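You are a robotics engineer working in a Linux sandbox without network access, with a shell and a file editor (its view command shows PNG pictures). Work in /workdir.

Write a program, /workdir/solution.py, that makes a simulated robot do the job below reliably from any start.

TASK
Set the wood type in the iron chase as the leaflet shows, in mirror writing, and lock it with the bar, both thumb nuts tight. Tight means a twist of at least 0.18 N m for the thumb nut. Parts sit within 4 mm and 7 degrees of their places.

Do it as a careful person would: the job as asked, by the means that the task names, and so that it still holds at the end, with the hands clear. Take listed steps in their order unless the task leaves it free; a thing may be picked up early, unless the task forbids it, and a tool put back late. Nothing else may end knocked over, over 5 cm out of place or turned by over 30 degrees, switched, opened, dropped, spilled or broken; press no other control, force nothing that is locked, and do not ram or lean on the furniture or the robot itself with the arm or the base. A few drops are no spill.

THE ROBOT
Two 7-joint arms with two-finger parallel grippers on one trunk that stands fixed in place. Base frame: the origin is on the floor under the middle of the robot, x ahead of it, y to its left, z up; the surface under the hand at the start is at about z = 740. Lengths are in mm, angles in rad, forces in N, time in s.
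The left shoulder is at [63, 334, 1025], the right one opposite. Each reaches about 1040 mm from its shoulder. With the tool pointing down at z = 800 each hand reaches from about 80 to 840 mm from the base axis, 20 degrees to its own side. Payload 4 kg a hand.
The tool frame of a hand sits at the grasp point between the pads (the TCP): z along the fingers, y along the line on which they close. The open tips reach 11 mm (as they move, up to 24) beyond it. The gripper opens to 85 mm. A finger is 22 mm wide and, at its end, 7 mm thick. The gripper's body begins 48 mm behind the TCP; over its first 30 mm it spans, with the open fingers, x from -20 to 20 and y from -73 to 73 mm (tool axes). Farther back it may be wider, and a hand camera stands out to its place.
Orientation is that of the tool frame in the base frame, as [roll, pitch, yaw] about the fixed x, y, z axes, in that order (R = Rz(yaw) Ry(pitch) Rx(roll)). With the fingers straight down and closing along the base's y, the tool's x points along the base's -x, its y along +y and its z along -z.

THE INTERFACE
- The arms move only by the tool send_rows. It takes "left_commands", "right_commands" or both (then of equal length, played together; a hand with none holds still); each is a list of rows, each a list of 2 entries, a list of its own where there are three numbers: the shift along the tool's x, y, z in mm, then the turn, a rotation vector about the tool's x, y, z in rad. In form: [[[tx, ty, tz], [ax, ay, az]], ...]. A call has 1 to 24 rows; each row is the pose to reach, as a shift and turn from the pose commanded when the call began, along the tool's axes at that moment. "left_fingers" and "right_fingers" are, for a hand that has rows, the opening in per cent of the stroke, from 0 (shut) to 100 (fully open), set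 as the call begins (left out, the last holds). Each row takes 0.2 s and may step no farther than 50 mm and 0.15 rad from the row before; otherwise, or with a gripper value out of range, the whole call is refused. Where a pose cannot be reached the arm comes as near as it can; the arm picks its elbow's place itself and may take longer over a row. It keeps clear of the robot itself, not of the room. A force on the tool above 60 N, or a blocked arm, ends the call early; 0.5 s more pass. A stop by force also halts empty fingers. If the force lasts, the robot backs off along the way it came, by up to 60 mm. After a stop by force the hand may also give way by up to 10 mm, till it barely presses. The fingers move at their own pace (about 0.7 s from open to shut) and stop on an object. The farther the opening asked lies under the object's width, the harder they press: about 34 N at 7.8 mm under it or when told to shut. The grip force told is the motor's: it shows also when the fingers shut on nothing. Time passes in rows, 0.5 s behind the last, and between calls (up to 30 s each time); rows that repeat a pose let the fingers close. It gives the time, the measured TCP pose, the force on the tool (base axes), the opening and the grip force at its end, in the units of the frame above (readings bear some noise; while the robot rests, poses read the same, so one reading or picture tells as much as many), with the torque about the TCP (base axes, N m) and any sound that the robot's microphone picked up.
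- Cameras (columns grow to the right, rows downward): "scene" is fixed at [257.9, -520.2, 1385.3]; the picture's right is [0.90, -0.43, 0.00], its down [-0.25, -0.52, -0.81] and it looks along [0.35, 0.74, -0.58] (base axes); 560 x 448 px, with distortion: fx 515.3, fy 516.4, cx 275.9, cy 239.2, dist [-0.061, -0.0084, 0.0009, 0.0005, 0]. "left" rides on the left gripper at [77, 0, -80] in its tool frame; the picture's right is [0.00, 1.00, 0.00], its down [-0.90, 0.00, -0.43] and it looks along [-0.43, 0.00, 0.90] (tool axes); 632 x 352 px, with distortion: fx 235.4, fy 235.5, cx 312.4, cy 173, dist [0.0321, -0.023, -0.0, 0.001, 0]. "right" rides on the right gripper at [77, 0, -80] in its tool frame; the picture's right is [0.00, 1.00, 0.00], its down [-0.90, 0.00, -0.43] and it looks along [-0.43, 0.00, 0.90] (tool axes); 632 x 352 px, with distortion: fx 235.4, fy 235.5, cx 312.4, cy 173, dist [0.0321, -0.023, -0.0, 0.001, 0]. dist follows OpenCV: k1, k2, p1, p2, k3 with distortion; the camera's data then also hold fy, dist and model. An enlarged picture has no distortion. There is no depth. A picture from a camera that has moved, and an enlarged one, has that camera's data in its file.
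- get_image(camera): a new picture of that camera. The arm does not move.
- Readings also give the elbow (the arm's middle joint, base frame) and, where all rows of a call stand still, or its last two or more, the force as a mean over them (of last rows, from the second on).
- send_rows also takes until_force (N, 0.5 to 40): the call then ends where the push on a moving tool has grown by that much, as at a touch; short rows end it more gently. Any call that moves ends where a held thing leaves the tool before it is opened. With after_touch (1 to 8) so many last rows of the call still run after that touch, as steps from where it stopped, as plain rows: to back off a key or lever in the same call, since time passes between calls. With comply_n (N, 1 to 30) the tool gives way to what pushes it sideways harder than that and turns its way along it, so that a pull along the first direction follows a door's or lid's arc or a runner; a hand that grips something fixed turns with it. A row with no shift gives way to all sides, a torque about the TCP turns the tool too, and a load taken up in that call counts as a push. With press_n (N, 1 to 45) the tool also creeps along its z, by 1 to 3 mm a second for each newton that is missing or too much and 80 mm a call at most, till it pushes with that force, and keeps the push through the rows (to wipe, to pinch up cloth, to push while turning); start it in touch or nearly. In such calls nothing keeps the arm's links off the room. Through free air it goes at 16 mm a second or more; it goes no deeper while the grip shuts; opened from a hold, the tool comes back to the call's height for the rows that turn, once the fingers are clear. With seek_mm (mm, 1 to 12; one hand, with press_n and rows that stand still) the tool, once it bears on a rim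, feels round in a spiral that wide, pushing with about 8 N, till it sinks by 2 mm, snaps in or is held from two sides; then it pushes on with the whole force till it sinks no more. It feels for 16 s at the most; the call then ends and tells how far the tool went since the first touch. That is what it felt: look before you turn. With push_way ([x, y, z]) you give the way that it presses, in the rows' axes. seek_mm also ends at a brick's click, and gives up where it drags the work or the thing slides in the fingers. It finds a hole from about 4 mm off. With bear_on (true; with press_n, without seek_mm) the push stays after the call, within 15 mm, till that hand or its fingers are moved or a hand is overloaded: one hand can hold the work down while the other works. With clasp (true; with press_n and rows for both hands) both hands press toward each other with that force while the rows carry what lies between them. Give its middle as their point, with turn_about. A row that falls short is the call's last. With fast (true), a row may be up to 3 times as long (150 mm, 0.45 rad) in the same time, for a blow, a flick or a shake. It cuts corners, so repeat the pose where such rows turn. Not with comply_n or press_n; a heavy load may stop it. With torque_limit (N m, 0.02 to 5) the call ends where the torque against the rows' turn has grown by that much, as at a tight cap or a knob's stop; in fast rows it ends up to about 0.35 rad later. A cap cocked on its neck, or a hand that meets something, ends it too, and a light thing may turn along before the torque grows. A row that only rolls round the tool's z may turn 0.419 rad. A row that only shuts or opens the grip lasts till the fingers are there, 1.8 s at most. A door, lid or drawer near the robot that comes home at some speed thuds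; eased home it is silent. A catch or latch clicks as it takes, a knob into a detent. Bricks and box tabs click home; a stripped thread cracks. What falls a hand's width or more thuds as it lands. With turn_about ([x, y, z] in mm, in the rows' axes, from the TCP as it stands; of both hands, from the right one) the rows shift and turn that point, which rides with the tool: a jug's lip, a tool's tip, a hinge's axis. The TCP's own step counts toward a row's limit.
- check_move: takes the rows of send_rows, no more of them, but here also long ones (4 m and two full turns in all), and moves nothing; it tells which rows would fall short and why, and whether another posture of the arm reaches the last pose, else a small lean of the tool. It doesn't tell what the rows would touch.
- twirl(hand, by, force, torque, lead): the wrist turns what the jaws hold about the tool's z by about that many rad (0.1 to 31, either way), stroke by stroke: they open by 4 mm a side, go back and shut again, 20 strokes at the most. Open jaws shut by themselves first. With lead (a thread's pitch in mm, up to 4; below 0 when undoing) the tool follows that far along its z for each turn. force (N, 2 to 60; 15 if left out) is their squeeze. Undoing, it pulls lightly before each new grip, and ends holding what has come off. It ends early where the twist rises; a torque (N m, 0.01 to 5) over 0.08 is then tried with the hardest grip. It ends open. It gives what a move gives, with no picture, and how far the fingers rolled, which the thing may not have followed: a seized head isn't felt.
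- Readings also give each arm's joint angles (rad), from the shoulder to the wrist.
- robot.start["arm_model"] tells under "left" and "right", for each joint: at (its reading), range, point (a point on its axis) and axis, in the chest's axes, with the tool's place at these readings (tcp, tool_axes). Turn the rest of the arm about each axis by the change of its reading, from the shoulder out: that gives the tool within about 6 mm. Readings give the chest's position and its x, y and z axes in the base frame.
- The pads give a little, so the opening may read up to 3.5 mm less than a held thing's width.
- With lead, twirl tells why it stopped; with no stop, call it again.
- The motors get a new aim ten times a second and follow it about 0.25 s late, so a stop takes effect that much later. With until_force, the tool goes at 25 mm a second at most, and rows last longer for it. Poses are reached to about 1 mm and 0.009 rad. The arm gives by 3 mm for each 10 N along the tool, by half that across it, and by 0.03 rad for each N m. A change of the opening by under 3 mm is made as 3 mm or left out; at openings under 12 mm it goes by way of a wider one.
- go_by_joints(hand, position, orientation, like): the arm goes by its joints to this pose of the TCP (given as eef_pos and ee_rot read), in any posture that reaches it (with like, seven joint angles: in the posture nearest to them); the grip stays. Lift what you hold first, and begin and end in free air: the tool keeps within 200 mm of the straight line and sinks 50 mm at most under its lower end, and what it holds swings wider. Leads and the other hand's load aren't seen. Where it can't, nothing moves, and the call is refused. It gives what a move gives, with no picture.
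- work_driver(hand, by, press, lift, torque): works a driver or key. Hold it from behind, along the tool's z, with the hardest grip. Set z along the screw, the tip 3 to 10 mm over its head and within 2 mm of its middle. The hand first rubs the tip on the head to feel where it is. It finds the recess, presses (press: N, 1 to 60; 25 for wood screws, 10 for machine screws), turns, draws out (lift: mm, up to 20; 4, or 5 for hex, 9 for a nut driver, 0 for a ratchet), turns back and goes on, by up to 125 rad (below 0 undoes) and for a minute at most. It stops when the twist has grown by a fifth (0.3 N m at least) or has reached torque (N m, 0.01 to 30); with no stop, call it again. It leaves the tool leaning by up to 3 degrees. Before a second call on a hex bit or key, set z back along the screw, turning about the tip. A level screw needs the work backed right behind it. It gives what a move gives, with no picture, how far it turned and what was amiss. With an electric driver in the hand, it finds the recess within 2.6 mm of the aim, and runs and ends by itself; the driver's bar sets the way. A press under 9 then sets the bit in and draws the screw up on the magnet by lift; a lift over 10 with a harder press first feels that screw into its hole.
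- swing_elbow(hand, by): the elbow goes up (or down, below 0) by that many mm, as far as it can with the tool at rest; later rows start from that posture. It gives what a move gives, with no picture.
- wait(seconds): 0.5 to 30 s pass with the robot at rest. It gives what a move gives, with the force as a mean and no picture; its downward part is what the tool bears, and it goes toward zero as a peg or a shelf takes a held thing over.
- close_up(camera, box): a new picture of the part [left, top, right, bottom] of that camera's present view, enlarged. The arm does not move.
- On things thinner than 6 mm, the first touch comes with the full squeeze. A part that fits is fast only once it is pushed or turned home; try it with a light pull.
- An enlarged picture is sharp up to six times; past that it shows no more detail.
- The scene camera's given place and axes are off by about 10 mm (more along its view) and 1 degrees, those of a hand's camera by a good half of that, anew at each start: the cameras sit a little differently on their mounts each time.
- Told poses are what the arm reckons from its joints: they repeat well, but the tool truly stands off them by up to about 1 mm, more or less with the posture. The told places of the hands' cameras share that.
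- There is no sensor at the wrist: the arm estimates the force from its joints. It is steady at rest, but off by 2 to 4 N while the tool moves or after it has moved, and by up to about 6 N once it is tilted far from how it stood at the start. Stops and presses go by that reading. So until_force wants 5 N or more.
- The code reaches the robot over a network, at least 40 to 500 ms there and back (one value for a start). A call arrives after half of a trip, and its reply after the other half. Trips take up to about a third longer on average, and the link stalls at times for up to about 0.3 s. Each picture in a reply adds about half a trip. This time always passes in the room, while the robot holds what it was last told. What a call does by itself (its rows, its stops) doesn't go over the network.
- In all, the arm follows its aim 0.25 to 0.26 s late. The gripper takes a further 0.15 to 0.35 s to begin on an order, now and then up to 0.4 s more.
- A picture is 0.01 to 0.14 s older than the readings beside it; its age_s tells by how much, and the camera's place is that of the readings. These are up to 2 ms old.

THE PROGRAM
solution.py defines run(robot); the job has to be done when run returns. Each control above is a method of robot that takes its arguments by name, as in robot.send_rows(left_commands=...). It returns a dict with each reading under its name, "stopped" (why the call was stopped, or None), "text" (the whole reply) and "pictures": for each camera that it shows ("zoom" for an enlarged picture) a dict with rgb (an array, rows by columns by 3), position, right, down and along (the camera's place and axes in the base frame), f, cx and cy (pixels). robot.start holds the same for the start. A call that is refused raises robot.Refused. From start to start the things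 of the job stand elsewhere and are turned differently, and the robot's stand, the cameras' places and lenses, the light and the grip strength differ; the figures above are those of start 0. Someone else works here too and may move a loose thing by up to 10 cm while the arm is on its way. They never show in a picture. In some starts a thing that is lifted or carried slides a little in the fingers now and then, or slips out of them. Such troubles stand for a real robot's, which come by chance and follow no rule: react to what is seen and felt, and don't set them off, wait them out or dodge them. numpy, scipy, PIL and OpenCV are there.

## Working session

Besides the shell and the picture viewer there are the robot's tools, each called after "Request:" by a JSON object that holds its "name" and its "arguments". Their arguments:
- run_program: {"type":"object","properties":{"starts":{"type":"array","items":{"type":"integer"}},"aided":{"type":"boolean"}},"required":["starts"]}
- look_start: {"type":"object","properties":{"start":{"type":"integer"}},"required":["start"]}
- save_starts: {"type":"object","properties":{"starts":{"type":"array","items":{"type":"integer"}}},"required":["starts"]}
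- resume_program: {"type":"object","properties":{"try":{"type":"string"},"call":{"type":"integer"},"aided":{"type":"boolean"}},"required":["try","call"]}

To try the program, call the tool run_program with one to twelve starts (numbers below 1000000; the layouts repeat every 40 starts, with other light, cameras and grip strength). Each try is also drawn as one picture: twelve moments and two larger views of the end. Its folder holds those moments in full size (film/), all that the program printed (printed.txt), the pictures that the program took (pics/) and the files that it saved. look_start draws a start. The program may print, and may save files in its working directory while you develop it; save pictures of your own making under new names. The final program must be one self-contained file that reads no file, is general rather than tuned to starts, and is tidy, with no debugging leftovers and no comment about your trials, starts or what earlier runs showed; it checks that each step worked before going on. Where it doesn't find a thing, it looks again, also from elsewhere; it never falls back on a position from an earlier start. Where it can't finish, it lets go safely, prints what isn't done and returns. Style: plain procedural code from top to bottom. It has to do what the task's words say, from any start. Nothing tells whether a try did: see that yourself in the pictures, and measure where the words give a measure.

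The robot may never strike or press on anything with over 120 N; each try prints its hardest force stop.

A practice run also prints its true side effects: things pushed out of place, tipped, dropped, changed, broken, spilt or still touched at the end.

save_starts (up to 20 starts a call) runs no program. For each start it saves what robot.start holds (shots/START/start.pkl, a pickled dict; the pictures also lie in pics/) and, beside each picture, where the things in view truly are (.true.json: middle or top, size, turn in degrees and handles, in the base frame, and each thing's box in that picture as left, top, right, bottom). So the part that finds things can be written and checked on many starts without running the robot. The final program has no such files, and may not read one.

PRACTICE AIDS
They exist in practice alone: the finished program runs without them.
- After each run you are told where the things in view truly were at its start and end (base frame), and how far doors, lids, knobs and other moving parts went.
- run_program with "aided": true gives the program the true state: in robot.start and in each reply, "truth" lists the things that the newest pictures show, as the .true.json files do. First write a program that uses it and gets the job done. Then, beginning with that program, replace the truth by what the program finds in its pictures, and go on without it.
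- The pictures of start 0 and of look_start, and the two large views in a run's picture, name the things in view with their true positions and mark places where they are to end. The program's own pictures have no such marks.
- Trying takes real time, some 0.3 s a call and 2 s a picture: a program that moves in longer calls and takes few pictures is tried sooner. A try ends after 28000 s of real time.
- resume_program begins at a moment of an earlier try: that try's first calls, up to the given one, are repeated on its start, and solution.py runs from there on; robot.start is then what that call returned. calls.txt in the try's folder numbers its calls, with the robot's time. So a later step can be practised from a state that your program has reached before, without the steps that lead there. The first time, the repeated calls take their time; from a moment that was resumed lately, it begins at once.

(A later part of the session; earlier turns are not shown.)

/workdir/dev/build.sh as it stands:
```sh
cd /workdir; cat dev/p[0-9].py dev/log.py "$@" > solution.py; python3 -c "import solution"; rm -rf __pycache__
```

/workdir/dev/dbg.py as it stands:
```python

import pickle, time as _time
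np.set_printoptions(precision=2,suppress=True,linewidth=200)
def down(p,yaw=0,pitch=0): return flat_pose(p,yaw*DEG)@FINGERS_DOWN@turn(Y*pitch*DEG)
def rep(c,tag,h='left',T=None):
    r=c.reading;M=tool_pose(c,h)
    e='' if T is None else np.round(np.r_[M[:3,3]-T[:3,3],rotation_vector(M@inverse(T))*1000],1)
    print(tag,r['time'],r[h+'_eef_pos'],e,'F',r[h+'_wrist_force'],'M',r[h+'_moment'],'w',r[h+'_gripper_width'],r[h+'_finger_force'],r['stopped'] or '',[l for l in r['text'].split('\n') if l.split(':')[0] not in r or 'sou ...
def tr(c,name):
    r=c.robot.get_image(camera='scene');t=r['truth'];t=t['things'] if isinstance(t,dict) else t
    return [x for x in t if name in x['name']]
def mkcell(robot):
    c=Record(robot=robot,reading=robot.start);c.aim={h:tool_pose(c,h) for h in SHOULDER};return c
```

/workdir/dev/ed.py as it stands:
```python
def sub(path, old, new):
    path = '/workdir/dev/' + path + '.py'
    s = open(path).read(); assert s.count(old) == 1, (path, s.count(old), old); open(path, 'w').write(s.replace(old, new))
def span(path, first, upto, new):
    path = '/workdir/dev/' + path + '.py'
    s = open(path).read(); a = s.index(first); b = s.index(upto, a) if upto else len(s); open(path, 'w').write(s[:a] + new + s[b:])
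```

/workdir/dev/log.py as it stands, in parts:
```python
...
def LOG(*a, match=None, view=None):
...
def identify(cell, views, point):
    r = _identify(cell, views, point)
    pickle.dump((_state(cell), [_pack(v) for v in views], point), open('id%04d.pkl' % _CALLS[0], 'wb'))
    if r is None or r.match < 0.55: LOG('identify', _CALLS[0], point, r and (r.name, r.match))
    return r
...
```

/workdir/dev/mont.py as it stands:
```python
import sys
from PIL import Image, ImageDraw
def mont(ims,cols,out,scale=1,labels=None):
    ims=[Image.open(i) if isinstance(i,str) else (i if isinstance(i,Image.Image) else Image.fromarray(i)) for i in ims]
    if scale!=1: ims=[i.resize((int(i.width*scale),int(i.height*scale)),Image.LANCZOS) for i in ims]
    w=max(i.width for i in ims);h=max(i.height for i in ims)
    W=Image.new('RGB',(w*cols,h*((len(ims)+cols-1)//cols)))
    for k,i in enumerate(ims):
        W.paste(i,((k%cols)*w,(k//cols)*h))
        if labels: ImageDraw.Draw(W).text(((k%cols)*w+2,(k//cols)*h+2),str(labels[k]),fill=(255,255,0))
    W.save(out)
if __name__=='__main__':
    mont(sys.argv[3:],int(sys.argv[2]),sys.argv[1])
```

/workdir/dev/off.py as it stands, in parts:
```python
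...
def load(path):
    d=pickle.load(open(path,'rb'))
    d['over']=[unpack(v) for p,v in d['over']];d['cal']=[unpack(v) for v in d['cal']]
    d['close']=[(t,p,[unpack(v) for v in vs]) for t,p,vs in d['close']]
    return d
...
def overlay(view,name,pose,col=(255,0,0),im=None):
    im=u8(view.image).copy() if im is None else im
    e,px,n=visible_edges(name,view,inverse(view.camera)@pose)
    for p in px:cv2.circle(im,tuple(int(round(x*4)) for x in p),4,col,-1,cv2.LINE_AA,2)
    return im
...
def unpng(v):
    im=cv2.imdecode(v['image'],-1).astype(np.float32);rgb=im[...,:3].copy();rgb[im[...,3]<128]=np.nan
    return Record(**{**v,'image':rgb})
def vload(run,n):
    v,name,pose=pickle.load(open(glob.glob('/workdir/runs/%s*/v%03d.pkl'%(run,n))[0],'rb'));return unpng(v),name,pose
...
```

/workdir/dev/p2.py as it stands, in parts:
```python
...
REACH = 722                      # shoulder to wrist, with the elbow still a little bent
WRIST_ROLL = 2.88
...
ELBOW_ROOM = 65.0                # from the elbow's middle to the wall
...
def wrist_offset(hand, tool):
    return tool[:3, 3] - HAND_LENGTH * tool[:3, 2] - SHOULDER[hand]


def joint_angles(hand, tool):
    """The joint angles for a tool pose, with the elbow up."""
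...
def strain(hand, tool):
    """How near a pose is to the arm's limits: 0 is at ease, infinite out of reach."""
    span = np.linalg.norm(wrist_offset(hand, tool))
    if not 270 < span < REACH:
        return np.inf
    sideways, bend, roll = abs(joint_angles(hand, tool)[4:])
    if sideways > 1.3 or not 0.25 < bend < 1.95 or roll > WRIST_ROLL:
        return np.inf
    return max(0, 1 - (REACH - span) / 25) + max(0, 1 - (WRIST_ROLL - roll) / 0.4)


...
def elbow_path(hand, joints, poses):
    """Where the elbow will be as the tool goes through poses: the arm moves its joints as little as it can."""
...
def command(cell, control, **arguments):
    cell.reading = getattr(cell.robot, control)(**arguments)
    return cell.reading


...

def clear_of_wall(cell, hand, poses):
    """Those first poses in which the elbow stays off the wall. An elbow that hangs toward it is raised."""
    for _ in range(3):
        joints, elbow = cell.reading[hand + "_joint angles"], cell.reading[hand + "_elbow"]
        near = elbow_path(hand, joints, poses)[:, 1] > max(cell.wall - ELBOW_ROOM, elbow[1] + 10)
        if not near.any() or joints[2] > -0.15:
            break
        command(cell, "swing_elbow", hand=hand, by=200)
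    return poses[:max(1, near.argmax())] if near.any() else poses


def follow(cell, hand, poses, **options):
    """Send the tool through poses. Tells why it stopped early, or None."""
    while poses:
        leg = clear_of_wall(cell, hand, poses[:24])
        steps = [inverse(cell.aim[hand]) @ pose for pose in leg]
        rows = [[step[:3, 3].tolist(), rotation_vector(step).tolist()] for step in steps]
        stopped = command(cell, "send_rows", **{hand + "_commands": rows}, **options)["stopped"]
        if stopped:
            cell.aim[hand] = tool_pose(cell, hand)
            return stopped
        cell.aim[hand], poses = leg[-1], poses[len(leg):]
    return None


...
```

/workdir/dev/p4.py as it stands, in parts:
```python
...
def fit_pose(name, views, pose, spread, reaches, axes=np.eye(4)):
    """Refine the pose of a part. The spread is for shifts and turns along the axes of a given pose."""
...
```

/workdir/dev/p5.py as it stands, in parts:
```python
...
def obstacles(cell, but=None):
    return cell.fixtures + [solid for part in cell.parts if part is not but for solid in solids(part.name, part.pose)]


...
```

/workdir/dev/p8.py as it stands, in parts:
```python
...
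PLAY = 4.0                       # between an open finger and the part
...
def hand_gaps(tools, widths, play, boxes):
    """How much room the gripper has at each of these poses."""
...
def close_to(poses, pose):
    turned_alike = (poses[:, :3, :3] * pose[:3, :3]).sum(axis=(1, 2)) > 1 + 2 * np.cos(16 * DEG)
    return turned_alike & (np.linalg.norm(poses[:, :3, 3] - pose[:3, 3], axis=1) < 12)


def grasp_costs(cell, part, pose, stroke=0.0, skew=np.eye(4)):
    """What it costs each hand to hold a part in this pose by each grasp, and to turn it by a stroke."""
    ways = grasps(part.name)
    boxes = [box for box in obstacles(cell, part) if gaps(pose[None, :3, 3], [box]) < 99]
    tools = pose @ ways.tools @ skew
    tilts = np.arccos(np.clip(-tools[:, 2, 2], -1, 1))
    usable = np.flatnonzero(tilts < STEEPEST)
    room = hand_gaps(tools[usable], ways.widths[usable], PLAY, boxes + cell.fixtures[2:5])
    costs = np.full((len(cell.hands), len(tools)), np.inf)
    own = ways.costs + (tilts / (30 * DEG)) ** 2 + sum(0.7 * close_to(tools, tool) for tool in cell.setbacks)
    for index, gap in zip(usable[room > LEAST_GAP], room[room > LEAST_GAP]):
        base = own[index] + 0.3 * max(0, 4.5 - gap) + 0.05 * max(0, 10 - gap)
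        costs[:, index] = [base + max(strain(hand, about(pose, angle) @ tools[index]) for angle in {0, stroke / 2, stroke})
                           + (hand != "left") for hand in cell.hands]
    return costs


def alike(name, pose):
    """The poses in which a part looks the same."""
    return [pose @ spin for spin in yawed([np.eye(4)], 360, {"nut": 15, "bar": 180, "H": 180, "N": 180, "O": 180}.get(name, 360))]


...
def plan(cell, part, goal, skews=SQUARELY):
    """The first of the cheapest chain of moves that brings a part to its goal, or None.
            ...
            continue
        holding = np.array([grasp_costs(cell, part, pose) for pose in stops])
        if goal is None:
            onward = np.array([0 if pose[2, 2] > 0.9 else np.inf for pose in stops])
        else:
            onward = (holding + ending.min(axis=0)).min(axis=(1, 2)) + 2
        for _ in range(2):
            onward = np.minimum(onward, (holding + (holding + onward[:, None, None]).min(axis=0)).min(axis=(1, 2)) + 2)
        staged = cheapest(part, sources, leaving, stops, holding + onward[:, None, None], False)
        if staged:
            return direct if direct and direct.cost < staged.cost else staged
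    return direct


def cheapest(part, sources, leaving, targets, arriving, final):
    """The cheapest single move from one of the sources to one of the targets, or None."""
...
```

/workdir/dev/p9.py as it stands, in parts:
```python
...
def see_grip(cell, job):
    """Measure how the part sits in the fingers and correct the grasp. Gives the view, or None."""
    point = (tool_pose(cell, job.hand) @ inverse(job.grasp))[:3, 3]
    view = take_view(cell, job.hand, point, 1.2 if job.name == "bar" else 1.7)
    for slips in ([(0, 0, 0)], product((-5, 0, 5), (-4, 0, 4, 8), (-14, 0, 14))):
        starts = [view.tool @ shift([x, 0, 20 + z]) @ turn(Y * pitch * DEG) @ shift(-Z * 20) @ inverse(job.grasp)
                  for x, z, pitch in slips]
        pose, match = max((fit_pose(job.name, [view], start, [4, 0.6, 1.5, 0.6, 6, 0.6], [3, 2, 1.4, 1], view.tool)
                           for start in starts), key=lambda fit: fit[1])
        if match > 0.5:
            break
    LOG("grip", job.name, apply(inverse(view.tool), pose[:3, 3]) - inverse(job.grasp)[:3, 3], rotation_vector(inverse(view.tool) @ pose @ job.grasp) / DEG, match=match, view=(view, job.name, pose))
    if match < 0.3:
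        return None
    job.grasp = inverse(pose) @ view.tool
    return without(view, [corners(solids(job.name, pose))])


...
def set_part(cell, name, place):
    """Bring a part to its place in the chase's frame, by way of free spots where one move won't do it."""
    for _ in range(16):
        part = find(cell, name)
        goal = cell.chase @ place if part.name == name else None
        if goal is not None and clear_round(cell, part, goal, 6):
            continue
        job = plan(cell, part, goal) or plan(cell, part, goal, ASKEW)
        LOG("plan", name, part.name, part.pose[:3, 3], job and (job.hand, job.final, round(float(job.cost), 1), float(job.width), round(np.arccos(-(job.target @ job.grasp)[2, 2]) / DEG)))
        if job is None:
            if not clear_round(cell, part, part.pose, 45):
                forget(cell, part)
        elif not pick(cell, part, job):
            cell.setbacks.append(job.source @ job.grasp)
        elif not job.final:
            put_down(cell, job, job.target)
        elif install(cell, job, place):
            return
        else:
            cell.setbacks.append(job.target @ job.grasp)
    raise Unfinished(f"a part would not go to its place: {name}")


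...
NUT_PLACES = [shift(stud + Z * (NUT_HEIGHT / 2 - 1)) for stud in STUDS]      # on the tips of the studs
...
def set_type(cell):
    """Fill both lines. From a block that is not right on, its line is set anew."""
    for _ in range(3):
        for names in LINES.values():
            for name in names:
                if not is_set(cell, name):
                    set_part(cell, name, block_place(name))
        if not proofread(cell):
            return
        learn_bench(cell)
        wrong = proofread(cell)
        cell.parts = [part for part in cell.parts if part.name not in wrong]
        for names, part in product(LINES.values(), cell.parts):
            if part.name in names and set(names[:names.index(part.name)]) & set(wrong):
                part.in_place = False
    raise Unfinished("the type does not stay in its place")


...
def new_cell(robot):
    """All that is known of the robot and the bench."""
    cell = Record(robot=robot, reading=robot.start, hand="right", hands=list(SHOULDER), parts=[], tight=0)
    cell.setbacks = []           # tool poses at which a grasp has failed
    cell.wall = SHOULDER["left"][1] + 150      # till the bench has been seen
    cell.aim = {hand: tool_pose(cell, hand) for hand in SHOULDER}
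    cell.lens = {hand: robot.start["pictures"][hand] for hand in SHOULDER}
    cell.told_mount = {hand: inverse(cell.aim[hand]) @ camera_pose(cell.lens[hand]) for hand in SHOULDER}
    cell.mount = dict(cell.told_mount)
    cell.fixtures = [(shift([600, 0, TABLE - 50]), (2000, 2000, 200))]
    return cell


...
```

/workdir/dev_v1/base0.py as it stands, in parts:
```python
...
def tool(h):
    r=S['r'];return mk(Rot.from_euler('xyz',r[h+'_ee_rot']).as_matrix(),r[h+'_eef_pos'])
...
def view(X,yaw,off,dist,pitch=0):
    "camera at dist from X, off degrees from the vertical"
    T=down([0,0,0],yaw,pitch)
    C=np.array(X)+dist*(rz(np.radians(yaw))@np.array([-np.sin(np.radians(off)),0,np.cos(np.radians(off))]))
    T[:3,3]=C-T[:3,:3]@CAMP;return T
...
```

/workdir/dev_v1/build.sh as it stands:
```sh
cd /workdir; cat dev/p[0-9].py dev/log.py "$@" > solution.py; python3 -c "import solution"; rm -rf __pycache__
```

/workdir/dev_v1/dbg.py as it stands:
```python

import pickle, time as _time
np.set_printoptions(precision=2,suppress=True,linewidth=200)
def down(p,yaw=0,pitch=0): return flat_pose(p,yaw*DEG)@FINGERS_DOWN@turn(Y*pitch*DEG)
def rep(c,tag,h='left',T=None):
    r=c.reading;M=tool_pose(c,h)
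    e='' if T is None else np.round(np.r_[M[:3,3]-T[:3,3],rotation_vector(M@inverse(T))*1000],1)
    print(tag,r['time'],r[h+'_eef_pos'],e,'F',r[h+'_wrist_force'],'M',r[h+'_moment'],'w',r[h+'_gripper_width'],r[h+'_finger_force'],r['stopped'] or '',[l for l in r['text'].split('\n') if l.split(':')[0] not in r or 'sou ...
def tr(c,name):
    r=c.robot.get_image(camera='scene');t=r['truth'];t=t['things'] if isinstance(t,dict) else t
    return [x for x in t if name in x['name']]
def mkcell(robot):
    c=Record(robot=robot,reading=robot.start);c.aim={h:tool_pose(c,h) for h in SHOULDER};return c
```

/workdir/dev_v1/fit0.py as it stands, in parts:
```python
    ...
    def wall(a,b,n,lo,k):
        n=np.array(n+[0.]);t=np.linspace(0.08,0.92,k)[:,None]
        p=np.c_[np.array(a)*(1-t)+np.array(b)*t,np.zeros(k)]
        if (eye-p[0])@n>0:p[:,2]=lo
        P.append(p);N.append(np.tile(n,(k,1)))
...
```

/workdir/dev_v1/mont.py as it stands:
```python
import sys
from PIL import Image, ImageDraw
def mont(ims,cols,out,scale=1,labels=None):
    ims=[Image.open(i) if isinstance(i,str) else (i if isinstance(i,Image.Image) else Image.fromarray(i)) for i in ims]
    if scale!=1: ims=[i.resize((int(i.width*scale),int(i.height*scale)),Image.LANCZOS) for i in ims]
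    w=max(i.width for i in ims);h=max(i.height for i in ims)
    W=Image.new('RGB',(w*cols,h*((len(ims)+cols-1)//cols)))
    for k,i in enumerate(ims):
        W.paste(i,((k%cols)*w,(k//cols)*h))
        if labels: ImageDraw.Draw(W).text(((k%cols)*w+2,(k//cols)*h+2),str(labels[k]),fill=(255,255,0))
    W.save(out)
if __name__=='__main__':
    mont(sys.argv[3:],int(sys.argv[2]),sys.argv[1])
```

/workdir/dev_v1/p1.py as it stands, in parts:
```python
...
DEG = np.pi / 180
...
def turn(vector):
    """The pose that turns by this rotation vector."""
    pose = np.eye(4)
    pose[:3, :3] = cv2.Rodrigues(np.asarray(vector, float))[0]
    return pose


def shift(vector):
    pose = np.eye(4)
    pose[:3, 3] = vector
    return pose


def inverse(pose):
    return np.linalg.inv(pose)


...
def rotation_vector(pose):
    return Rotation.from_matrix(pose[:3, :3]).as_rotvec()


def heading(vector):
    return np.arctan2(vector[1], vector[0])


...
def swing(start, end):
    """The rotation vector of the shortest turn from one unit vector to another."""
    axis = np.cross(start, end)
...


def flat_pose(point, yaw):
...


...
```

View /tmp/a.png

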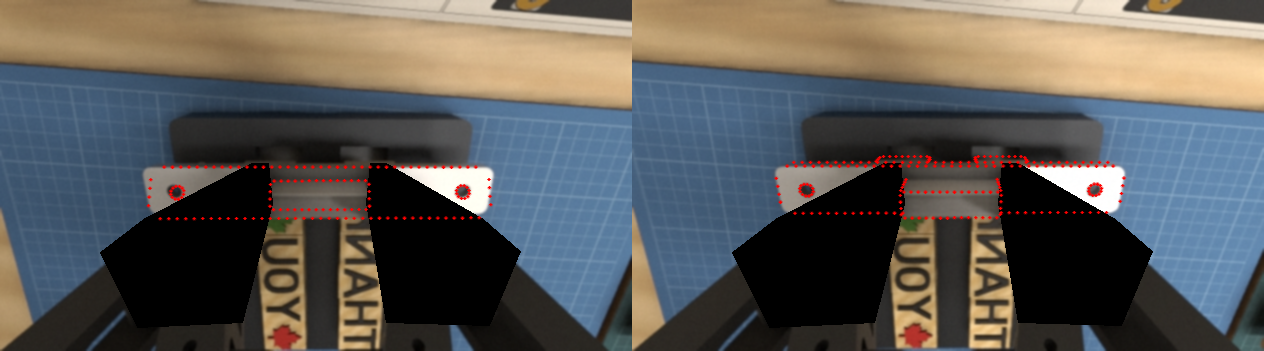

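```bash
cd /workdir && export OMP_NUM_THREADS=1 && python3 - <<'EOF'
exec(open('dev/off.py').read())
np.set_printoptions(precision=2,suppress=True,linewidth=200)
for f in glob.glob('shots/[0-3]/pics/000_scene.true.json'):
    print([(t['size'],t['tilt'],t['foot_top_z']) for t in json.load(open(f))['things'] if 'bar' in t['name']])
f=sorted(glob.glob('runs/027_start21/id*.pkl'))[-3]
st,views,point=pickle.load(open(f,'rb'));cell=Record(**st)
part=identify(cell,[unpng(v) for v in views],point);part.in_place=False;cell.parts.append(part)
print(part.pose[:3,2:].T)
goal=cell.chase@NUT_PLACES[1]
job=plan(cell,part,goal);print(job.cost,job.final,job.target[:3,2:].T,(job.source@job.grasp)[:3,2],(job.target@job.grasp)[:3,2],job.width)
part.pose=job.target
for i in range(3):
    job=plan(cell,part,goal);print(job.cost,job.final,job.target[:3,2:].T,(job.source@job.grasp)[:3,2],(job.target@job.grasp)[:3,2],job.width)
    part.pose=job.target
    if job.final:break
EOF
```

```text
[([24.0, 162.0, 28.0], 0, [740.0, 768.0])]
[([24.0, 162.0, 28.0], 0, [749.0, 777.0])]
[([24.0, 162.0, 28.0], 0, [749.0, 777.0])]
[([24.0, 162.0, 28.0], 0, [749.0, 777.0])]
[[ -0.72  -0.7   -0.02]
 [439.44  76.21 751.54]]
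14.34646175277338 False [[ -0.71  -0.71   0.  ]
 [440.    75.   752.1 ]] [ 0.08 -0.05 -1.  ] [-0. -0. -1.] 25.6
9.02581384766045 True [[  0.     0.     1.  ]
 [565.64 113.85 785.  ]] [ 0.54  0.54 -0.64] [ 0.17 -0.62 -0.77] 25.6
```

```bash
cd /workdir && export OMP_NUM_THREADS=1 && python3 - <<'EOF'
exec(open('dev/off.py').read())
np.set_printoptions(precision=2,suppress=True,linewidth=200)
f=sorted(glob.glob('runs/027_start21/id*.pkl'))[-3]
st,views,point=pickle.load(open(f,'rb'));cell=Record(**st)
part=identify(cell,[unpng(v) for v in views],point);part.in_place=False;cell.parts.append(part)
obs=part.pose
goal=cell.chase@NUT_PLACES[1]
job=plan(cell,part,goal);part.pose=job.target
job=plan(cell,part,goal)
def show(src):
    t=src@job.grasp
    print(src[:3,:].round(2).tolist(),joint_angles('left',t),np.linalg.norm(wrist_offset('left',t)),hand_gaps(t[None],np.array([25.6]),PLAY,obstacles(cell,part)))
show(job.source)
show(max(alike('nut',obs),key=lambda p:np.trace(p[:3,:3].T@job.source[:3,:3])))
EOF
```

```text
[[-0.0, 0.71, -0.71, 440.0], [-0.0, -0.71, -0.71, 75.0], [-1.0, 0.0, 0.0, 752.1]] [1.14 1.   0.   1.73 0.96 1.07 0.44] 483.0012472431709 [1.75]
[[0.08, 0.69, -0.72, 439.44], [-0.05, -0.72, -0.7, 76.21], [-1.0, 0.08, -0.02, 751.54]] [1.17 1.   0.   1.8  1.05 1.04 0.27] 464.3017336778797 [-3.05]
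```

```bash
cd /workdir && export OMP_NUM_THREADS=1 && python3 - <<'EOF'
exec(open('dev/off.py').read())
import re
np.set_printoptions(precision=1,suppress=True,linewidth=200)
stats={}
for d in sorted(glob.glob('runs/02[367]_start*')):
    run=os.path.basename(d)
    for l in open(d+'/log.txt'):
        m=re.match(r'\d+ grip (.*?) \[(.*?)\] \[(.*?)\] m(\S+) #(\d+)',l)
        if not m: continue
        name=m.group(1);dp=np.array(m.group(2).split(),float);dr=np.array(m.group(3).split(),float);mt=float(m.group(4))
        stats.setdefault(name if name in('bar','nut') else 'block',[]).append(mt)
        if (abs(dr[1])>6 or mt<0.5 or abs(dp).max()>3) and run not in('023_start8','023_start9'):
            v,name,pose=pickle.load(open(d+'/v%03d.pkl'%int(m.group(5)),'rb'));v=unpng(v)
            new=inverse(v.tool)@pose;old=turn(-dr*DEG)@new;old[:3,3]=new[:3,3]-dp
            p,mm=fit_pose(name,[v],v.tool@old,[4,0.6,1.5,0.6,6,0.6],[3,2,1.4,1],v.tool)
            print(run,m.group(5),name,dp,dr[1],mt,'nominal %.2f'%mm,rotation_vector(inverse(v.tool)@p@inverse(old))[1].round(2)/DEG//1)
for k,v in stats.items():print(k,len(v),np.percentile(v,[0,5,25,50])*100)
EOF
```

```text
023_start12 1 block [ 2.7 -0.  -4.2] -13.87 0.79 nominal 0.34 0.0
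023_start14 2 T [-4.6 -0.   3.3] 13.95 0.48 nominal 0.42 0.0
023_start6 57 bar [ 3.7 -0.  -0.3] 10.15 0.35 nominal 0.33 -3.0
026_start13 56 bar [-1.3  0.2  0.8] -22.93 0.55 nominal 0.50 1.0
026_start13 58 bar [-0.2  0.2  0.2] 0.35 0.41 nominal 0.42 0.0
026_start13 60 bar [-1.4  0.1  0.6] -22.95 0.57 nominal 0.49 2.0
026_start13 62 bar [ 0.2 -0.  -0.7] 0.31 0.38 nominal 0.39 0.0
027_start21 17 K [-1.2  0.1  0.1] 7.08 0.8 nominal 0.48 0.0
027_start23 2 block [-4.6 -0.2  8.6] 4.87 0.75 nominal 0.50 -0.0
block 328 [48. 63. 75. 79.]
bar 29 [35.  39.2 56.  64. ]
nut 59 [56.  60.7 66.  73. ]
```

```bash
cd /workdir && export OMP_NUM_THREADS=1 && sed -n 20,34p runs/023_start14/log.txt | cut -c1-110; python3 - <<'EOF'
exec(open('dev/off.py').read())
ims=[]
for r,n in (('023_start14',2),('023_start6',57)):
    v,name,pose=vload(r,n)
    ims.append(overlay(v,name,pose))
Image.fromarray(np.hstack(ims)).save('/tmp/a.png')
EOF
```

```text
237 survey ['left', 'right'] [('bar', 0.68), ('green leaf', 0.76), ('K', 0.88), ('O', 0.87), ('nut', 0.8), ('n
237 == set_part T call 135  
237 plan T T [368.4  290.53 751.12] ('left', True, 2.0, 20.0, 0)  
246 pick T left [-0.27 -0.08  0.02] m0.71 #0
258 EVENT send_rows stopped in row 8 (left hand): the held thing left the tool; the commanded pose is now the 
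288 surveying 164  
302 note ('T', array([450.9, 240.5, 750.1]), 88, 0.77) True  
302 plan T T [450.88 240.47 750.13] ('left', False, 15.8, 23.0, 0)  
312 pick T left [0.27 0.08 0.08] m0.81 #1
326 grip T [-4.57 -0.    3.32] [ 0.09 13.95 -0.06] m0.48 #2
346 note ('T', array([384.9, -48.2, 750. ]), 88, 0.69) True  
346 plan T T [384.94 -48.23 750.01] ('left', False, 11.3, 26.0, 50)  
365 pick T left [ 0.13  0.27 -0.01] m0.66 #3
386 grip T [ 0.68 -0.13 -0.14] [ 0.06 -0.05 -0.13] m0.98 #4
405 note ('T', array([379.2, -45.1, 751.4]), 1, 0.81) True  
```

View /tmp/a.png

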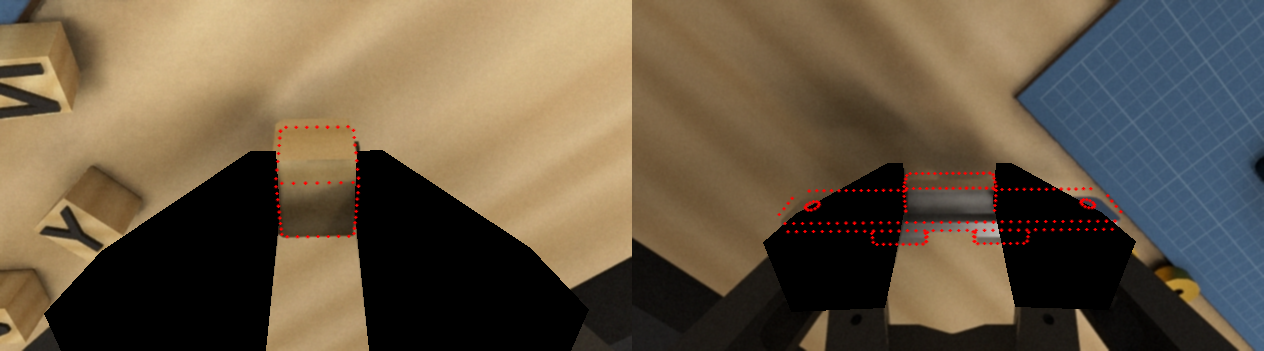

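```bash
cd /workdir && cat > /tmp/e.py <<'EOF'
import sys; sys.path.insert(0,'/workdir/dev')
from ed import *
span('p2','def clear_of_wall(','def follow(','''def clear_of_wall(cell, hand, poses):
    """Those first poses in which the elbow stays off the wall. An elbow that hangs toward it is raised."""
    def path():
        return elbow_path(hand, cell.reading[hand + "_joint angles"], poses)[:, 1]

    limit = cell.wall - ELBOW_ROOM
    for _ in range(3):
        if cell.reading[hand + "_joint angles"][2] < -0.15 and path().max() > limit:
            command(cell, "swing_elbow", hand=hand, by=200)
    near = path() > max(limit, cell.reading[hand + "_elbow"][1] + 10)
    return poses[:max(1, near.argmax())] if near.any() else poses


''')
sub('p2','''    if sideways > 1.3 or not 0.25 < bend < 1.95 or roll > WRIST_ROLL:
        return np.inf
    return max(0, 1 - (REACH - span) / 25) + max(0, 1 - (WRIST_ROLL - roll) / 0.4)
''','''    margins = [(REACH - span) / 25, (1.3 - sideways) / 0.15, (bend - 0.25) / 0.1, (1.95 - bend) / 0.1,
               (WRIST_ROLL - roll) / 0.4]
    return np.inf if min(margins) < 0 else sum(max(0, 1 - margin) for margin in margins)
''')
span('p9','''    for slips in ([(0, 0, 0)]''','''    LOG("grip"''','''
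    def fit(x, z, pitch):
        start = view.tool @ shift([x, 0, 20 + z]) @ turn(Y * pitch * DEG) @ shift(-Z * 20) @ inverse(job.grasp)
        return fit_pose(job.name, [view], start, [4, 0.6, 1.5, 0.6, 6, 0.6], [3, 2, 1.4, 1], view.tool)

    pose, match = fit(0, 0, 0)
    if match < 0.6:
        slipped = max((fit(*slip) for slip in product((-5, 0, 5), (-4, 0, 4, 8), (-14, 0, 14))), key=lambda one: one[1])
        if slipped[1] > match + 0.15:
            pose, match = slipped
''')
sub('p7','''    part.in_place = False
    cell.parts.append(part)
''','''    if part.name == "nut":       # round as it is, its y axis is taken level
        part.pose = flat_pose(part.pose[:3, 3], heading(part.pose[:3, 2])) @ turn(Y * np.linalg.norm(swing(Z, part.pose[:3, 2])))
    part.in_place = False
    cell.parts.append(part)
''')
sub('p8','''        staged = cheapest(''','''        onward = onward + sum(2 * close_to(np.array(stops), stop) for stop in cell.tried)
        staged = cheapest(''')
sub('p8','for tool in cell.setbacks','for tool in cell.tried')
sub('p9','''            cell.setbacks.append(job.source @ job.grasp)
        elif not job.final:
''','''            cell.tried.append(job.source @ job.grasp)
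        elif not job.final:
            cell.tried.append(job.target)
''')
sub('p9','cell.setbacks.append(job.target @ job.grasp)','cell.tried.append(job.target @ job.grasp)')
sub('p9','''    cell.setbacks = []           # tool poses at which a grasp has failed
''','''    cell.tried = []              # poses of the tool or the part that have not led to the goal
''')
sub('p9','''won't do it."""
''','''won't do it."""
    cell.tried = []
''')
EOF
python3 /tmp/e.py; sh dev/build.sh
```

```text
(no output)
```

Request:
{"name": "run_program", "arguments": {"starts": [21,25,26,27,28,29,53,63]}}

```text
start 21: the program ran to its end; ended at 1148 s after 593 calls; force stops 0; side effects: none; picture: runs/028_start21/film.png
truly, at the start (base frame, mm): iron chase middle [635.0, 60.0, 763.0], turned -90.0 degrees; letter t block middle [411.0, 189.0, 752.0], turned 63.0 degrees; letter h block middle [508.0, -83.0, 761.0], turned -149.0 degrees; letter a block middle [630.0, 352.0, 752.0], turned 136.0 degrees; letter n block middle [492.0, -7.0, 761.0], turned 142.0 degrees; letter k block middle [758.0, 195.0, 761.0], turned 162.0 degrees; red leaf block middle [477.0, 279.0, 761.0], turned -65.0 degrees; letter y block middle [600.0, -76.0, 761.0], turned 18.0 degrees; letter o block middle [424.0, -8.0, 752.0], turned -39.0 degrees; letter u block middle [721.0, 334.0, 752.0], turned 62.0 degrees; green leaf block middle [768.0, 151.0, 761.0], turned -17.0 degrees; locking bar middle [456.0, 101.0, 760.0], turned 127.0 degrees; thumb nut middle [759.0, 275.0, 757.0], turned -5.0 degrees; thumb nut middle [788.0, 88.0, 752.0], turned 91.0 degrees; yellow leaf blotter middle [527.0, -263.0, 763.0], turned -90.0 degrees; blue project board middle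 [625.0, 60.0, 744.0], turned -90.0 degrees
truly, at the end (base frame, mm): iron chase middle [633.0, 58.0, 763.0], turned -90.0 degrees; letter t block middle [657.0, 0.0, 769.0], turned -90.0 degrees; letter h block middle [657.0, 21.0, 769.0], turned -90.0 degrees; letter a block middle [657.0, 44.0, 769.0], turned -90.0 degrees; letter n block middle [657.0, 67.0, 769.0], turned 90.0 degrees; letter k block middle [657.0, 89.0, 769.0], turned -90.0 degrees; red leaf block middle [610.0, 1.0, 769.0], turned -90.0 degrees; letter y block middle [609.0, 24.0, 769.0], turned -90.0 degrees; letter o block middle [609.0, 45.0, 769.0], turned -90.0 degrees; letter u block middle [609.0, 66.0, 769.0], turned -90.0 degrees; green leaf block middle [609.0, 88.0, 769.0], turned -90.0 degrees; locking bar middle [632.0, 113.0, 772.0], turned 90.0 degrees; thumb nut middle [701.0, 114.0, 780.0], turned -129.0 degrees; thumb nut middle [565.0, 113.0, 780.0], turned 62.0 degrees; wing nut middle [530.0, -392.0, 758.0], turned 0.0 degrees; yellow leaf blotter middle [527.0, -263.0, 763.0], turned -90.0 degrees
The type is set and locked, both thumb nuts tight.

start 25: the program ran to its end; ended at 1159 s after 603 calls; force stops 0; side effects: none; picture: runs/028_start25/film.png
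truly, at the start (base frame, mm): iron chase middle [635.0, 60.0, 763.0], turned -90.0 degrees; letter t block middle [765.0, 268.0, 761.0], turned -157.0 degrees; letter h block middle [746.0, -136.0, 761.0], turned 103.0 degrees; letter a block middle [773.0, 20.0, 761.0], turned -130.0 degrees; letter n block middle [763.0, 108.0, 761.0], turned 139.0 degrees; letter k block middle [591.0, -67.0, 761.0], turned -15.0 degrees; red leaf block middle [762.0, 213.0, 761.0], turned 8.0 degrees; letter y block middle [798.0, -52.0, 751.0], turned -165.0 degrees; letter o block middle [608.0, -119.0, 761.0], turned -58.0 degrees; letter u block middle [438.0, 118.0, 752.0], turned 173.0 degrees; green leaf block middle [492.0, -22.0, 761.0], turned 115.0 degrees; locking bar middle [671.0, 336.0, 754.0], turned -165.0 degrees; thumb nut middle [547.0, 273.0, 757.0], turned -73.0 degrees; thumb nut middle [360.0, 172.0, 748.0], turned -10.0 degrees; yellow leaf blotter middle [527.0, -263.0, 763.0], turned -90.0 degrees; press lid middle [625.0, -263.0, 767.0], turned -90.0 degrees
truly, at the end (base frame, mm): iron chase middle [635.0, 59.0, 763.0], turned -90.0 degrees; letter t block middle [660.0, 1.0, 769.0], turned -90.0 degrees; letter h block middle [659.0, 22.0, 769.0], turned 90.0 degrees; letter a block middle [659.0, 45.0, 769.0], turned -90.0 degrees; letter n block middle [660.0, 69.0, 769.0], turned -90.0 degrees; letter k block middle [659.0, 91.0, 769.0], turned -90.0 degrees; red leaf block middle [612.0, 3.0, 769.0], turned -90.0 degrees; letter y block middle [612.0, 26.0, 769.0], turned -90.0 degrees; letter o block middle [611.0, 47.0, 769.0], turned -90.0 degrees; letter u block middle [612.0, 67.0, 769.0], turned -90.0 degrees; green leaf block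 middle [612.0, 90.0, 769.0], turned -89.0 degrees; locking bar middle [635.0, 114.0, 772.0], turned 90.0 degrees; thumb nut middle [704.0, 115.0, 780.0], turned 107.0 degrees; thumb nut middle [568.0, 115.0, 780.0], turned -82.0 degrees; wing nut middle [530.0, -392.0, 758.0], turned 0.0 degrees; yellow leaf blotter middle [527.0, -263.0, 763.0], turned -90.0 degrees
The type is set and locked, both thumb nuts tight.

start 26: the program ran to its end; ended at 1230 s after 660 calls; force stops 0; side effects: none; picture: runs/028_start26/film.png
truly, at the start (base frame, mm): iron chase middle [685.0, 60.0, 763.0], turned -90.0 degrees; letter t block middle [555.0, -35.0, 761.0], turned 164.0 degrees; letter h block middle [526.0, 25.0, 761.0], turned 31.0 degrees; letter a block middle [708.0, 249.0, 761.0], turned -93.0 degrees; letter n block middle [816.0, -79.0, 761.0], turned -44.0 degrees; letter k block middle [686.0, 327.0, 752.0], turned -128.0 degrees; red leaf block middle [617.0, 256.0, 761.0], turned 76.0 degrees; letter y block middle [640.0, -81.0, 761.0], turned 157.0 degrees; letter o block middle [809.0, 4.0, 761.0], turned -77.0 degrees; letter u block middle [576.0, 94.0, 761.0], turned 6.0 degrees; green leaf block middle [704.0, -57.0, 761.0], turned 121.0 degrees; locking bar middle [431.0, 89.0, 754.0], turned 27.0 degrees; thumb nut middle [817.0, 200.0, 757.0], turned 83.0 degrees; thumb nut middle [517.0, -124.0, 752.0], turned 42.0 degrees; yellow leaf blotter middle [577.0, -263.0, 763.0], turned -90.0 degrees; blue project board middle [675.0, 60.0, 744.0], turned -90.0 degrees
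truly, at the end (base frame, mm): iron chase middle [686.0, 59.0, 763.0], turned -90.0 degrees; letter t block middle [710.0, 0.0, 769.0], turned -90.0 degrees; letter h block middle [710.0, 21.0, 769.0], turned 90.0 degrees; letter a block middle [710.0, 44.0, 769.0], turned -90.0 degrees; letter n block middle [710.0, 68.0, 769.0], turned -90.0 degrees; letter k block middle [710.0, 91.0, 769.0], turned -90.0 degrees; red leaf block middle [662.0, 2.0, 769.0], turned -90.0 degrees; letter y block middle [662.0, 25.0, 769.0], turned -90.0 degrees; letter o block middle [662.0, 46.0, 769.0], turned -90.0 degrees; letter u block middle [662.0, 67.0, 769.0], turned -90.0 degrees; green leaf block middle [662.0, 90.0, 769.0], turned -90.0 degrees; locking bar middle [687.0, 114.0, 772.0], turned 90.0 degrees; thumb nut middle [754.0, 114.0, 780.0], turned -16.0 degrees; thumb nut middle [618.0, 115.0, 780.0], turned 37.0 degrees; wing nut middle [580.0, -392.0, 758.0], turned 0.0 degrees; yellow leaf blotter middle [577.0, -263.0, 763.0], turned -90.0 degrees
The type is set and locked, both thumb nuts tight.

start 27: the program ran to its end; ended at 1244 s after 629 calls; force stops 0; side effects: none; picture: runs/028_start27/film.png
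truly, at the start (base frame, mm): iron chase middle [635.0, 60.0, 763.0], turned -90.0 degrees; letter t block middle [682.0, 351.0, 752.0], turned 58.0 degrees; letter h block middle [584.0, -62.0, 761.0], turned -31.0 degrees; letter a block middle [562.0, 320.0, 752.0], turned -170.0 degrees; letter n block middle [443.0, -60.0, 752.0], turned -83.0 degrees; letter k block middle [762.0, 351.0, 752.0], turned 25.0 degrees; red leaf block middle [784.0, 248.0, 757.0], turned -133.0 degrees; letter y block middle [654.0, -64.0, 761.0], turned 178.0 degrees; letter o block middle [744.0, -90.0, 761.0], turned 115.0 degrees; letter u block middle [653.0, 198.0, 761.0], turned 121.0 degrees; green leaf block middle [421.0, 181.0, 752.0], turned 161.0 degrees; locking bar middle [390.0, 56.0, 754.0], turned -51.0 degrees; thumb nut middle [597.0, 229.0, 757.0], turned 71.0 degrees; thumb nut middle [784.0, 9.0, 751.0], turned 151.0 degrees; yellow leaf blotter middle [527.0, -263.0, 763.0], turned -90.0 degrees; press lid middle [625.0, -263.0, 767.0], turned -90.0 degrees
truly, at the end (base frame, mm): iron chase middle [636.0, 58.0, 763.0], turned -90.0 degrees; letter t block middle [660.0, 0.0, 769.0], turned -90.0 degrees; letter h block middle [661.0, 21.0, 769.0], turned 90.0 degrees; letter a block middle [660.0, 44.0, 769.0], turned -90.0 degrees; letter n block middle [661.0, 67.0, 769.0], turned -90.0 degrees; letter k block middle [661.0, 90.0, 769.0], turned -90.0 degrees; red leaf block middle [612.0, 2.0, 769.0], turned -90.0 degrees; letter y block middle [612.0, 24.0, 769.0], turned -90.0 degrees; letter o block middle [613.0, 46.0, 769.0], turned 90.0 degrees; letter u block middle [612.0, 66.0, 769.0], turned -90.0 degrees; green leaf block middle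 [613.0, 88.0, 769.0], turned -90.0 degrees; locking bar middle [637.0, 113.0, 772.0], turned -90.0 degrees; thumb nut middle [705.0, 113.0, 780.0], turned -20.0 degrees; thumb nut middle [569.0, 114.0, 780.0], turned 150.0 degrees; wing nut middle [530.0, -392.0, 758.0], turned 0.0 degrees; yellow leaf blotter middle [527.0, -263.0, 763.0], turned -90.0 degrees
The type is set and locked, both thumb nuts tight.

start 28: the program ran to its end; ended at 1145 s after 592 calls; force stops 0; side effects: none; picture: runs/028_start28/film.png
truly, at the start (base frame, mm): iron chase middle [635.0, 60.0, 763.0], turned -90.0 degrees; letter t block middle [614.0, 354.0, 752.0], turned 179.0 degrees; letter h block middle [400.0, 112.0, 752.0], turned -109.0 degrees; letter a block middle [477.0, 246.0, 761.0], turned -55.0 degrees; letter n block middle [767.0, 172.0, 761.0], turned -8.0 degrees; letter k block middle [464.0, 316.0, 752.0], turned 80.0 degrees; red leaf block middle [658.0, 340.0, 752.0], turned 80.0 degrees; letter y block middle [460.0, -41.0, 752.0], turned -101.0 degrees; letter o block middle [403.0, -43.0, 752.0], turned 144.0 degrees; letter u block middle [756.0, 256.0, 761.0], turned 67.0 degrees; green leaf block middle [745.0, -66.0, 761.0], turned 1.0 degrees; locking bar middle [507.0, 60.0, 763.0], turned 0.0 degrees; thumb nut middle [610.0, 227.0, 757.0], turned -83.0 degrees; thumb nut middle [396.0, -104.0, 748.0], turned 173.0 degrees; yellow leaf blotter middle [527.0, -263.0, 763.0], turned -90.0 degrees; blue project board middle [625.0, 60.0, 744.0], turned -90.0 degrees
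truly, at the end (base frame, mm): iron chase middle [633.0, 59.0, 763.0], turned -90.0 degrees; letter t block middle [657.0, 1.0, 769.0], turned -90.0 degrees; letter h block middle [657.0, 22.0, 769.0], turned -90.0 degrees; letter a block middle [657.0, 45.0, 769.0], turned -90.0 degrees; letter n block middle [657.0, 68.0, 769.0], turned 90.0 degrees; letter k block middle [657.0, 90.0, 769.0], turned -90.0 degrees; red leaf block middle [609.0, 2.0, 769.0], turned -90.0 degrees; letter y block middle [609.0, 25.0, 769.0], turned -90.0 degrees; letter o block middle [609.0, 46.0, 769.0], turned 90.0 degrees; letter u block middle [609.0, 67.0, 769.0], turned -90.0 degrees; green leaf block middle [609.0, 89.0, 769.0], turned -90.0 degrees; locking bar middle [633.0, 115.0, 772.0], turned -90.0 degrees; thumb nut middle [565.0, 114.0, 780.0], turned -126.0 degrees; thumb nut middle [701.0, 114.0, 780.0], turned 92.0 degrees; wing nut middle [530.0, -392.0, 758.0], turned 0.0 degrees; yellow leaf blotter middle [527.0, -263.0, 763.0], turned -90.0 degrees
The type is set and locked, both thumb nuts tight.

start 29: the program ran to its end; ended at 1236 s after 606 calls; force stops 0; side effects: none; picture: runs/028_start29/film.png
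truly, at the start (base frame, mm): iron chase middle [712.0, 72.0, 763.0], turned -6.0 degrees; letter t block middle [362.0, 116.0, 752.0], turned -45.0 degrees; letter h block middle [428.0, -62.0, 752.0], turned -56.0 degrees; letter a block middle [500.0, -32.0, 761.0], turned 92.0 degrees; letter n block middle [614.0, -133.0, 761.0], turned -21.0 degrees; letter k block middle [479.0, 204.0, 761.0], turned 90.0 degrees; red leaf block middle [811.0, 307.0, 752.0], turned 94.0 degrees; letter y block middle [768.0, -129.0, 761.0], turned -86.0 degrees; letter o block middle [548.0, 87.0, 761.0], turned -123.0 degrees; letter u block middle [419.0, 17.0, 752.0], turned 159.0 degrees; green leaf block middle [563.0, 174.0, 761.0], turned -76.0 degrees; locking bar middle [487.0, 92.0, 763.0], turned 176.0 degrees; thumb nut middle [548.0, 361.0, 748.0], turned 178.0 degrees; thumb nut middle [696.0, 236.0, 757.0], turned -135.0 degrees; yellow leaf blotter middle [527.0, -263.0, 763.0], turned -90.0 degrees; press lid middle [625.0, -263.0, 767.0], turned -90.0 degrees
truly, at the end (base frame, mm): iron chase middle [712.0, 72.0, 763.0], turned -6.0 degrees; letter t block middle [773.0, 90.0, 769.0], turned -6.0 degrees; letter h block middle [752.0, 92.0, 769.0], turned -6.0 degrees; letter a block middle [729.0, 94.0, 769.0], turned -6.0 degrees; letter n block middle [705.0, 96.0, 769.0], turned -6.0 degrees; letter k block middle [684.0, 99.0, 769.0], turned -6.0 degrees; red leaf block middle [766.0, 42.0, 769.0], turned -6.0 degrees; letter y block middle [743.0, 44.0, 769.0], turned -6.0 degrees; letter o block middle [722.0, 46.0, 769.0], turned -6.0 degrees; letter u block middle [702.0, 48.0, 769.0], turned -6.0 degrees; green leaf block middle [679.0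, 51.0, 769.0], turned -6.0 degrees; locking bar middle [657.0, 78.0, 772.0], turned 174.0 degrees; thumb nut middle [650.0, 10.0, 780.0], turned -51.0 degrees; thumb nut middle [664.0, 145.0, 780.0], turned -169.0 degrees; wing nut middle [530.0, -392.0, 758.0], turned 0.0 degrees; yellow leaf blotter middle [527.0, -263.0, 763.0], turned -90.0 degrees
The type is set and locked, both thumb nuts tight.

start 53: the program ran to its end; ended at 2249 s after 854 calls; force stops 0; side effects: none; picture: runs/028_start53/film.png
truly, at the start (base frame, mm): iron chase middle [676.0, 65.0, 763.0], turned -176.0 degrees; letter t block middle [524.0, 306.0, 752.0], turned 100.0 degrees; letter h block middle [702.0, -123.0, 761.0], turned 155.0 degrees; letter a block middle [542.0, -95.0, 761.0], turned -52.0 degrees; letter n block middle [791.0, -64.0, 752.0], turned -18.0 degrees; letter k block middle [457.0, -69.0, 752.0], turned 36.0 degrees; red leaf block middle [573.0, 357.0, 752.0], turned -163.0 degrees; letter y block middle [635.0, -59.0, 761.0], turned 124.0 degrees; letter o block middle [610.0, -129.0, 761.0], turned -106.0 degrees; letter u block middle [419.0, 47.0, 752.0], turned -170.0 degrees; green leaf block middle [417.0, 96.0, 752.0], turned 45.0 degrees; locking bar middle [437.0, 260.0, 754.0], turned -153.0 degrees; thumb nut middle [700.0, 342.0, 748.0], turned -57.0 degrees; thumb nut middle [397.0, -47.0, 748.0], turned 37.0 degrees; steel washer middle [530.0, -501.0, 760.0], turned -90.0 degrees; felt pad middle [527.0, -687.0, 764.0], turned -90.0 degrees
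truly, at the end (base frame, mm): iron chase middle [676.0, 61.0, 763.0], turned -178.0 degrees; letter t block middle [619.0, 35.0, 769.0], turned -178.0 degrees; letter h block middle [640.0, 36.0, 769.0], turned 2.0 degrees; letter a block middle [663.0, 36.0, 769.0], turned -178.0 degrees; letter n block middle [687.0, 38.0, 769.0], turned 2.0 degrees; letter k block middle [709.0, 39.0, 769.0], turned -178.0 degrees; red leaf block middle [619.0, 83.0, 769.0], turned -178.0 degrees; letter y block middle [642.0, 84.0, 769.0], turned -178.0 degrees; letter o block middle [663.0, 84.0, 769.0], turned -178.0 degrees; letter u block middle [683.0, 85.0, 769.0], turned -178.0 degrees; green leaf block middle [705.0, 86.0, 769.0], turned -178.0 degrees; locking bar middle [732.0, 63.0, 772.0], turned 3.0 degrees; thumb nut middle [729.0, 132.0, 780.0], turned 69.0 degrees; thumb nut middle [734.0, -4.0, 780.0], turned -69.0 degrees; wing nut middle [530.0, -392.0, 758.0], turned 0.0 degrees; yellow leaf blotter middle [527.0, -263.0, 763.0], turned -90.0 degrees
The type is set and locked, both thumb nuts tight.

start 63: the program ran to its end; ended at 1169 s after 597 calls; force stops 0; side effects: none; picture: runs/028_start63/film.png
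truly, at the start (base frame, mm): iron chase middle [645.0, 81.0, 763.0], turned -88.0 degrees; letter t block middle [758.0, 173.0, 761.0], turned 60.0 degrees; letter h block middle [628.0, -83.0, 761.0], turned -87.0 degrees; letter a block middle [747.0, 243.0, 761.0], turned -61.0 degrees; letter n block middle [567.0, -52.0, 761.0], turned 101.0 degrees; letter k block middle [425.0, 347.0, 752.0], turned 57.0 degrees; red leaf block middle [710.0, 329.0, 752.0], turned 143.0 degrees; letter y block middle [442.0, -94.0, 752.0], turned -141.0 degrees; letter o block middle [760.0, -70.0, 761.0], turned -90.0 degrees; letter u block middle [826.0, 267.0, 752.0], turned 22.0 degrees; green leaf block middle [430.0, 126.0, 752.0], turned 143.0 degrees; locking bar middle [497.0, 143.0, 763.0], turned -174.0 degrees; thumb nut middle [588.0, 355.0, 748.0], turned -92.0 degrees; thumb nut middle [394.0, 66.0, 748.0], turned -82.0 degrees; yellow leaf blotter middle [527.0, -263.0, 763.0], turned -90.0 degrees; blue project board middle [635.0, 80.0, 744.0], turned -88.0 degrees
truly, at the end (base frame, mm): iron chase middle [646.0, 80.0, 763.0], turned -88.0 degrees; letter t block middle [672.0, 23.0, 769.0], turned -88.0 degrees; letter h block middle [672.0, 44.0, 769.0], turned -88.0 degrees; letter a block middle [671.0, 67.0, 769.0], turned -88.0 degrees; letter n block middle [670.0, 90.0, 769.0], turned 92.0 degrees; letter k block middle [669.0, 112.0, 769.0], turned -88.0 degrees; red leaf block middle [624.0, 23.0, 769.0], turned -88.0 degrees; letter y block middle [624.0, 46.0, 769.0], turned -88.0 degrees; letter o block middle [623.0, 67.0, 769.0], turned -88.0 degrees; letter u block middle [622.0, 87.0, 769.0], turned -88.0 degrees; green leaf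 block middle [622.0, 109.0, 769.0], turned -88.0 degrees; locking bar middle [645.0, 135.0, 772.0], turned 92.0 degrees; thumb nut middle [577.0, 133.0, 780.0], turned -118.0 degrees; thumb nut middle [713.0, 138.0, 780.0], turned -132.0 degrees; wing nut middle [530.0, -392.0, 758.0], turned 0.0 degrees; yellow leaf blotter middle [527.0, -263.0, 763.0], turned -90.0 degrees
The type is set and locked, both thumb nuts tight.
```

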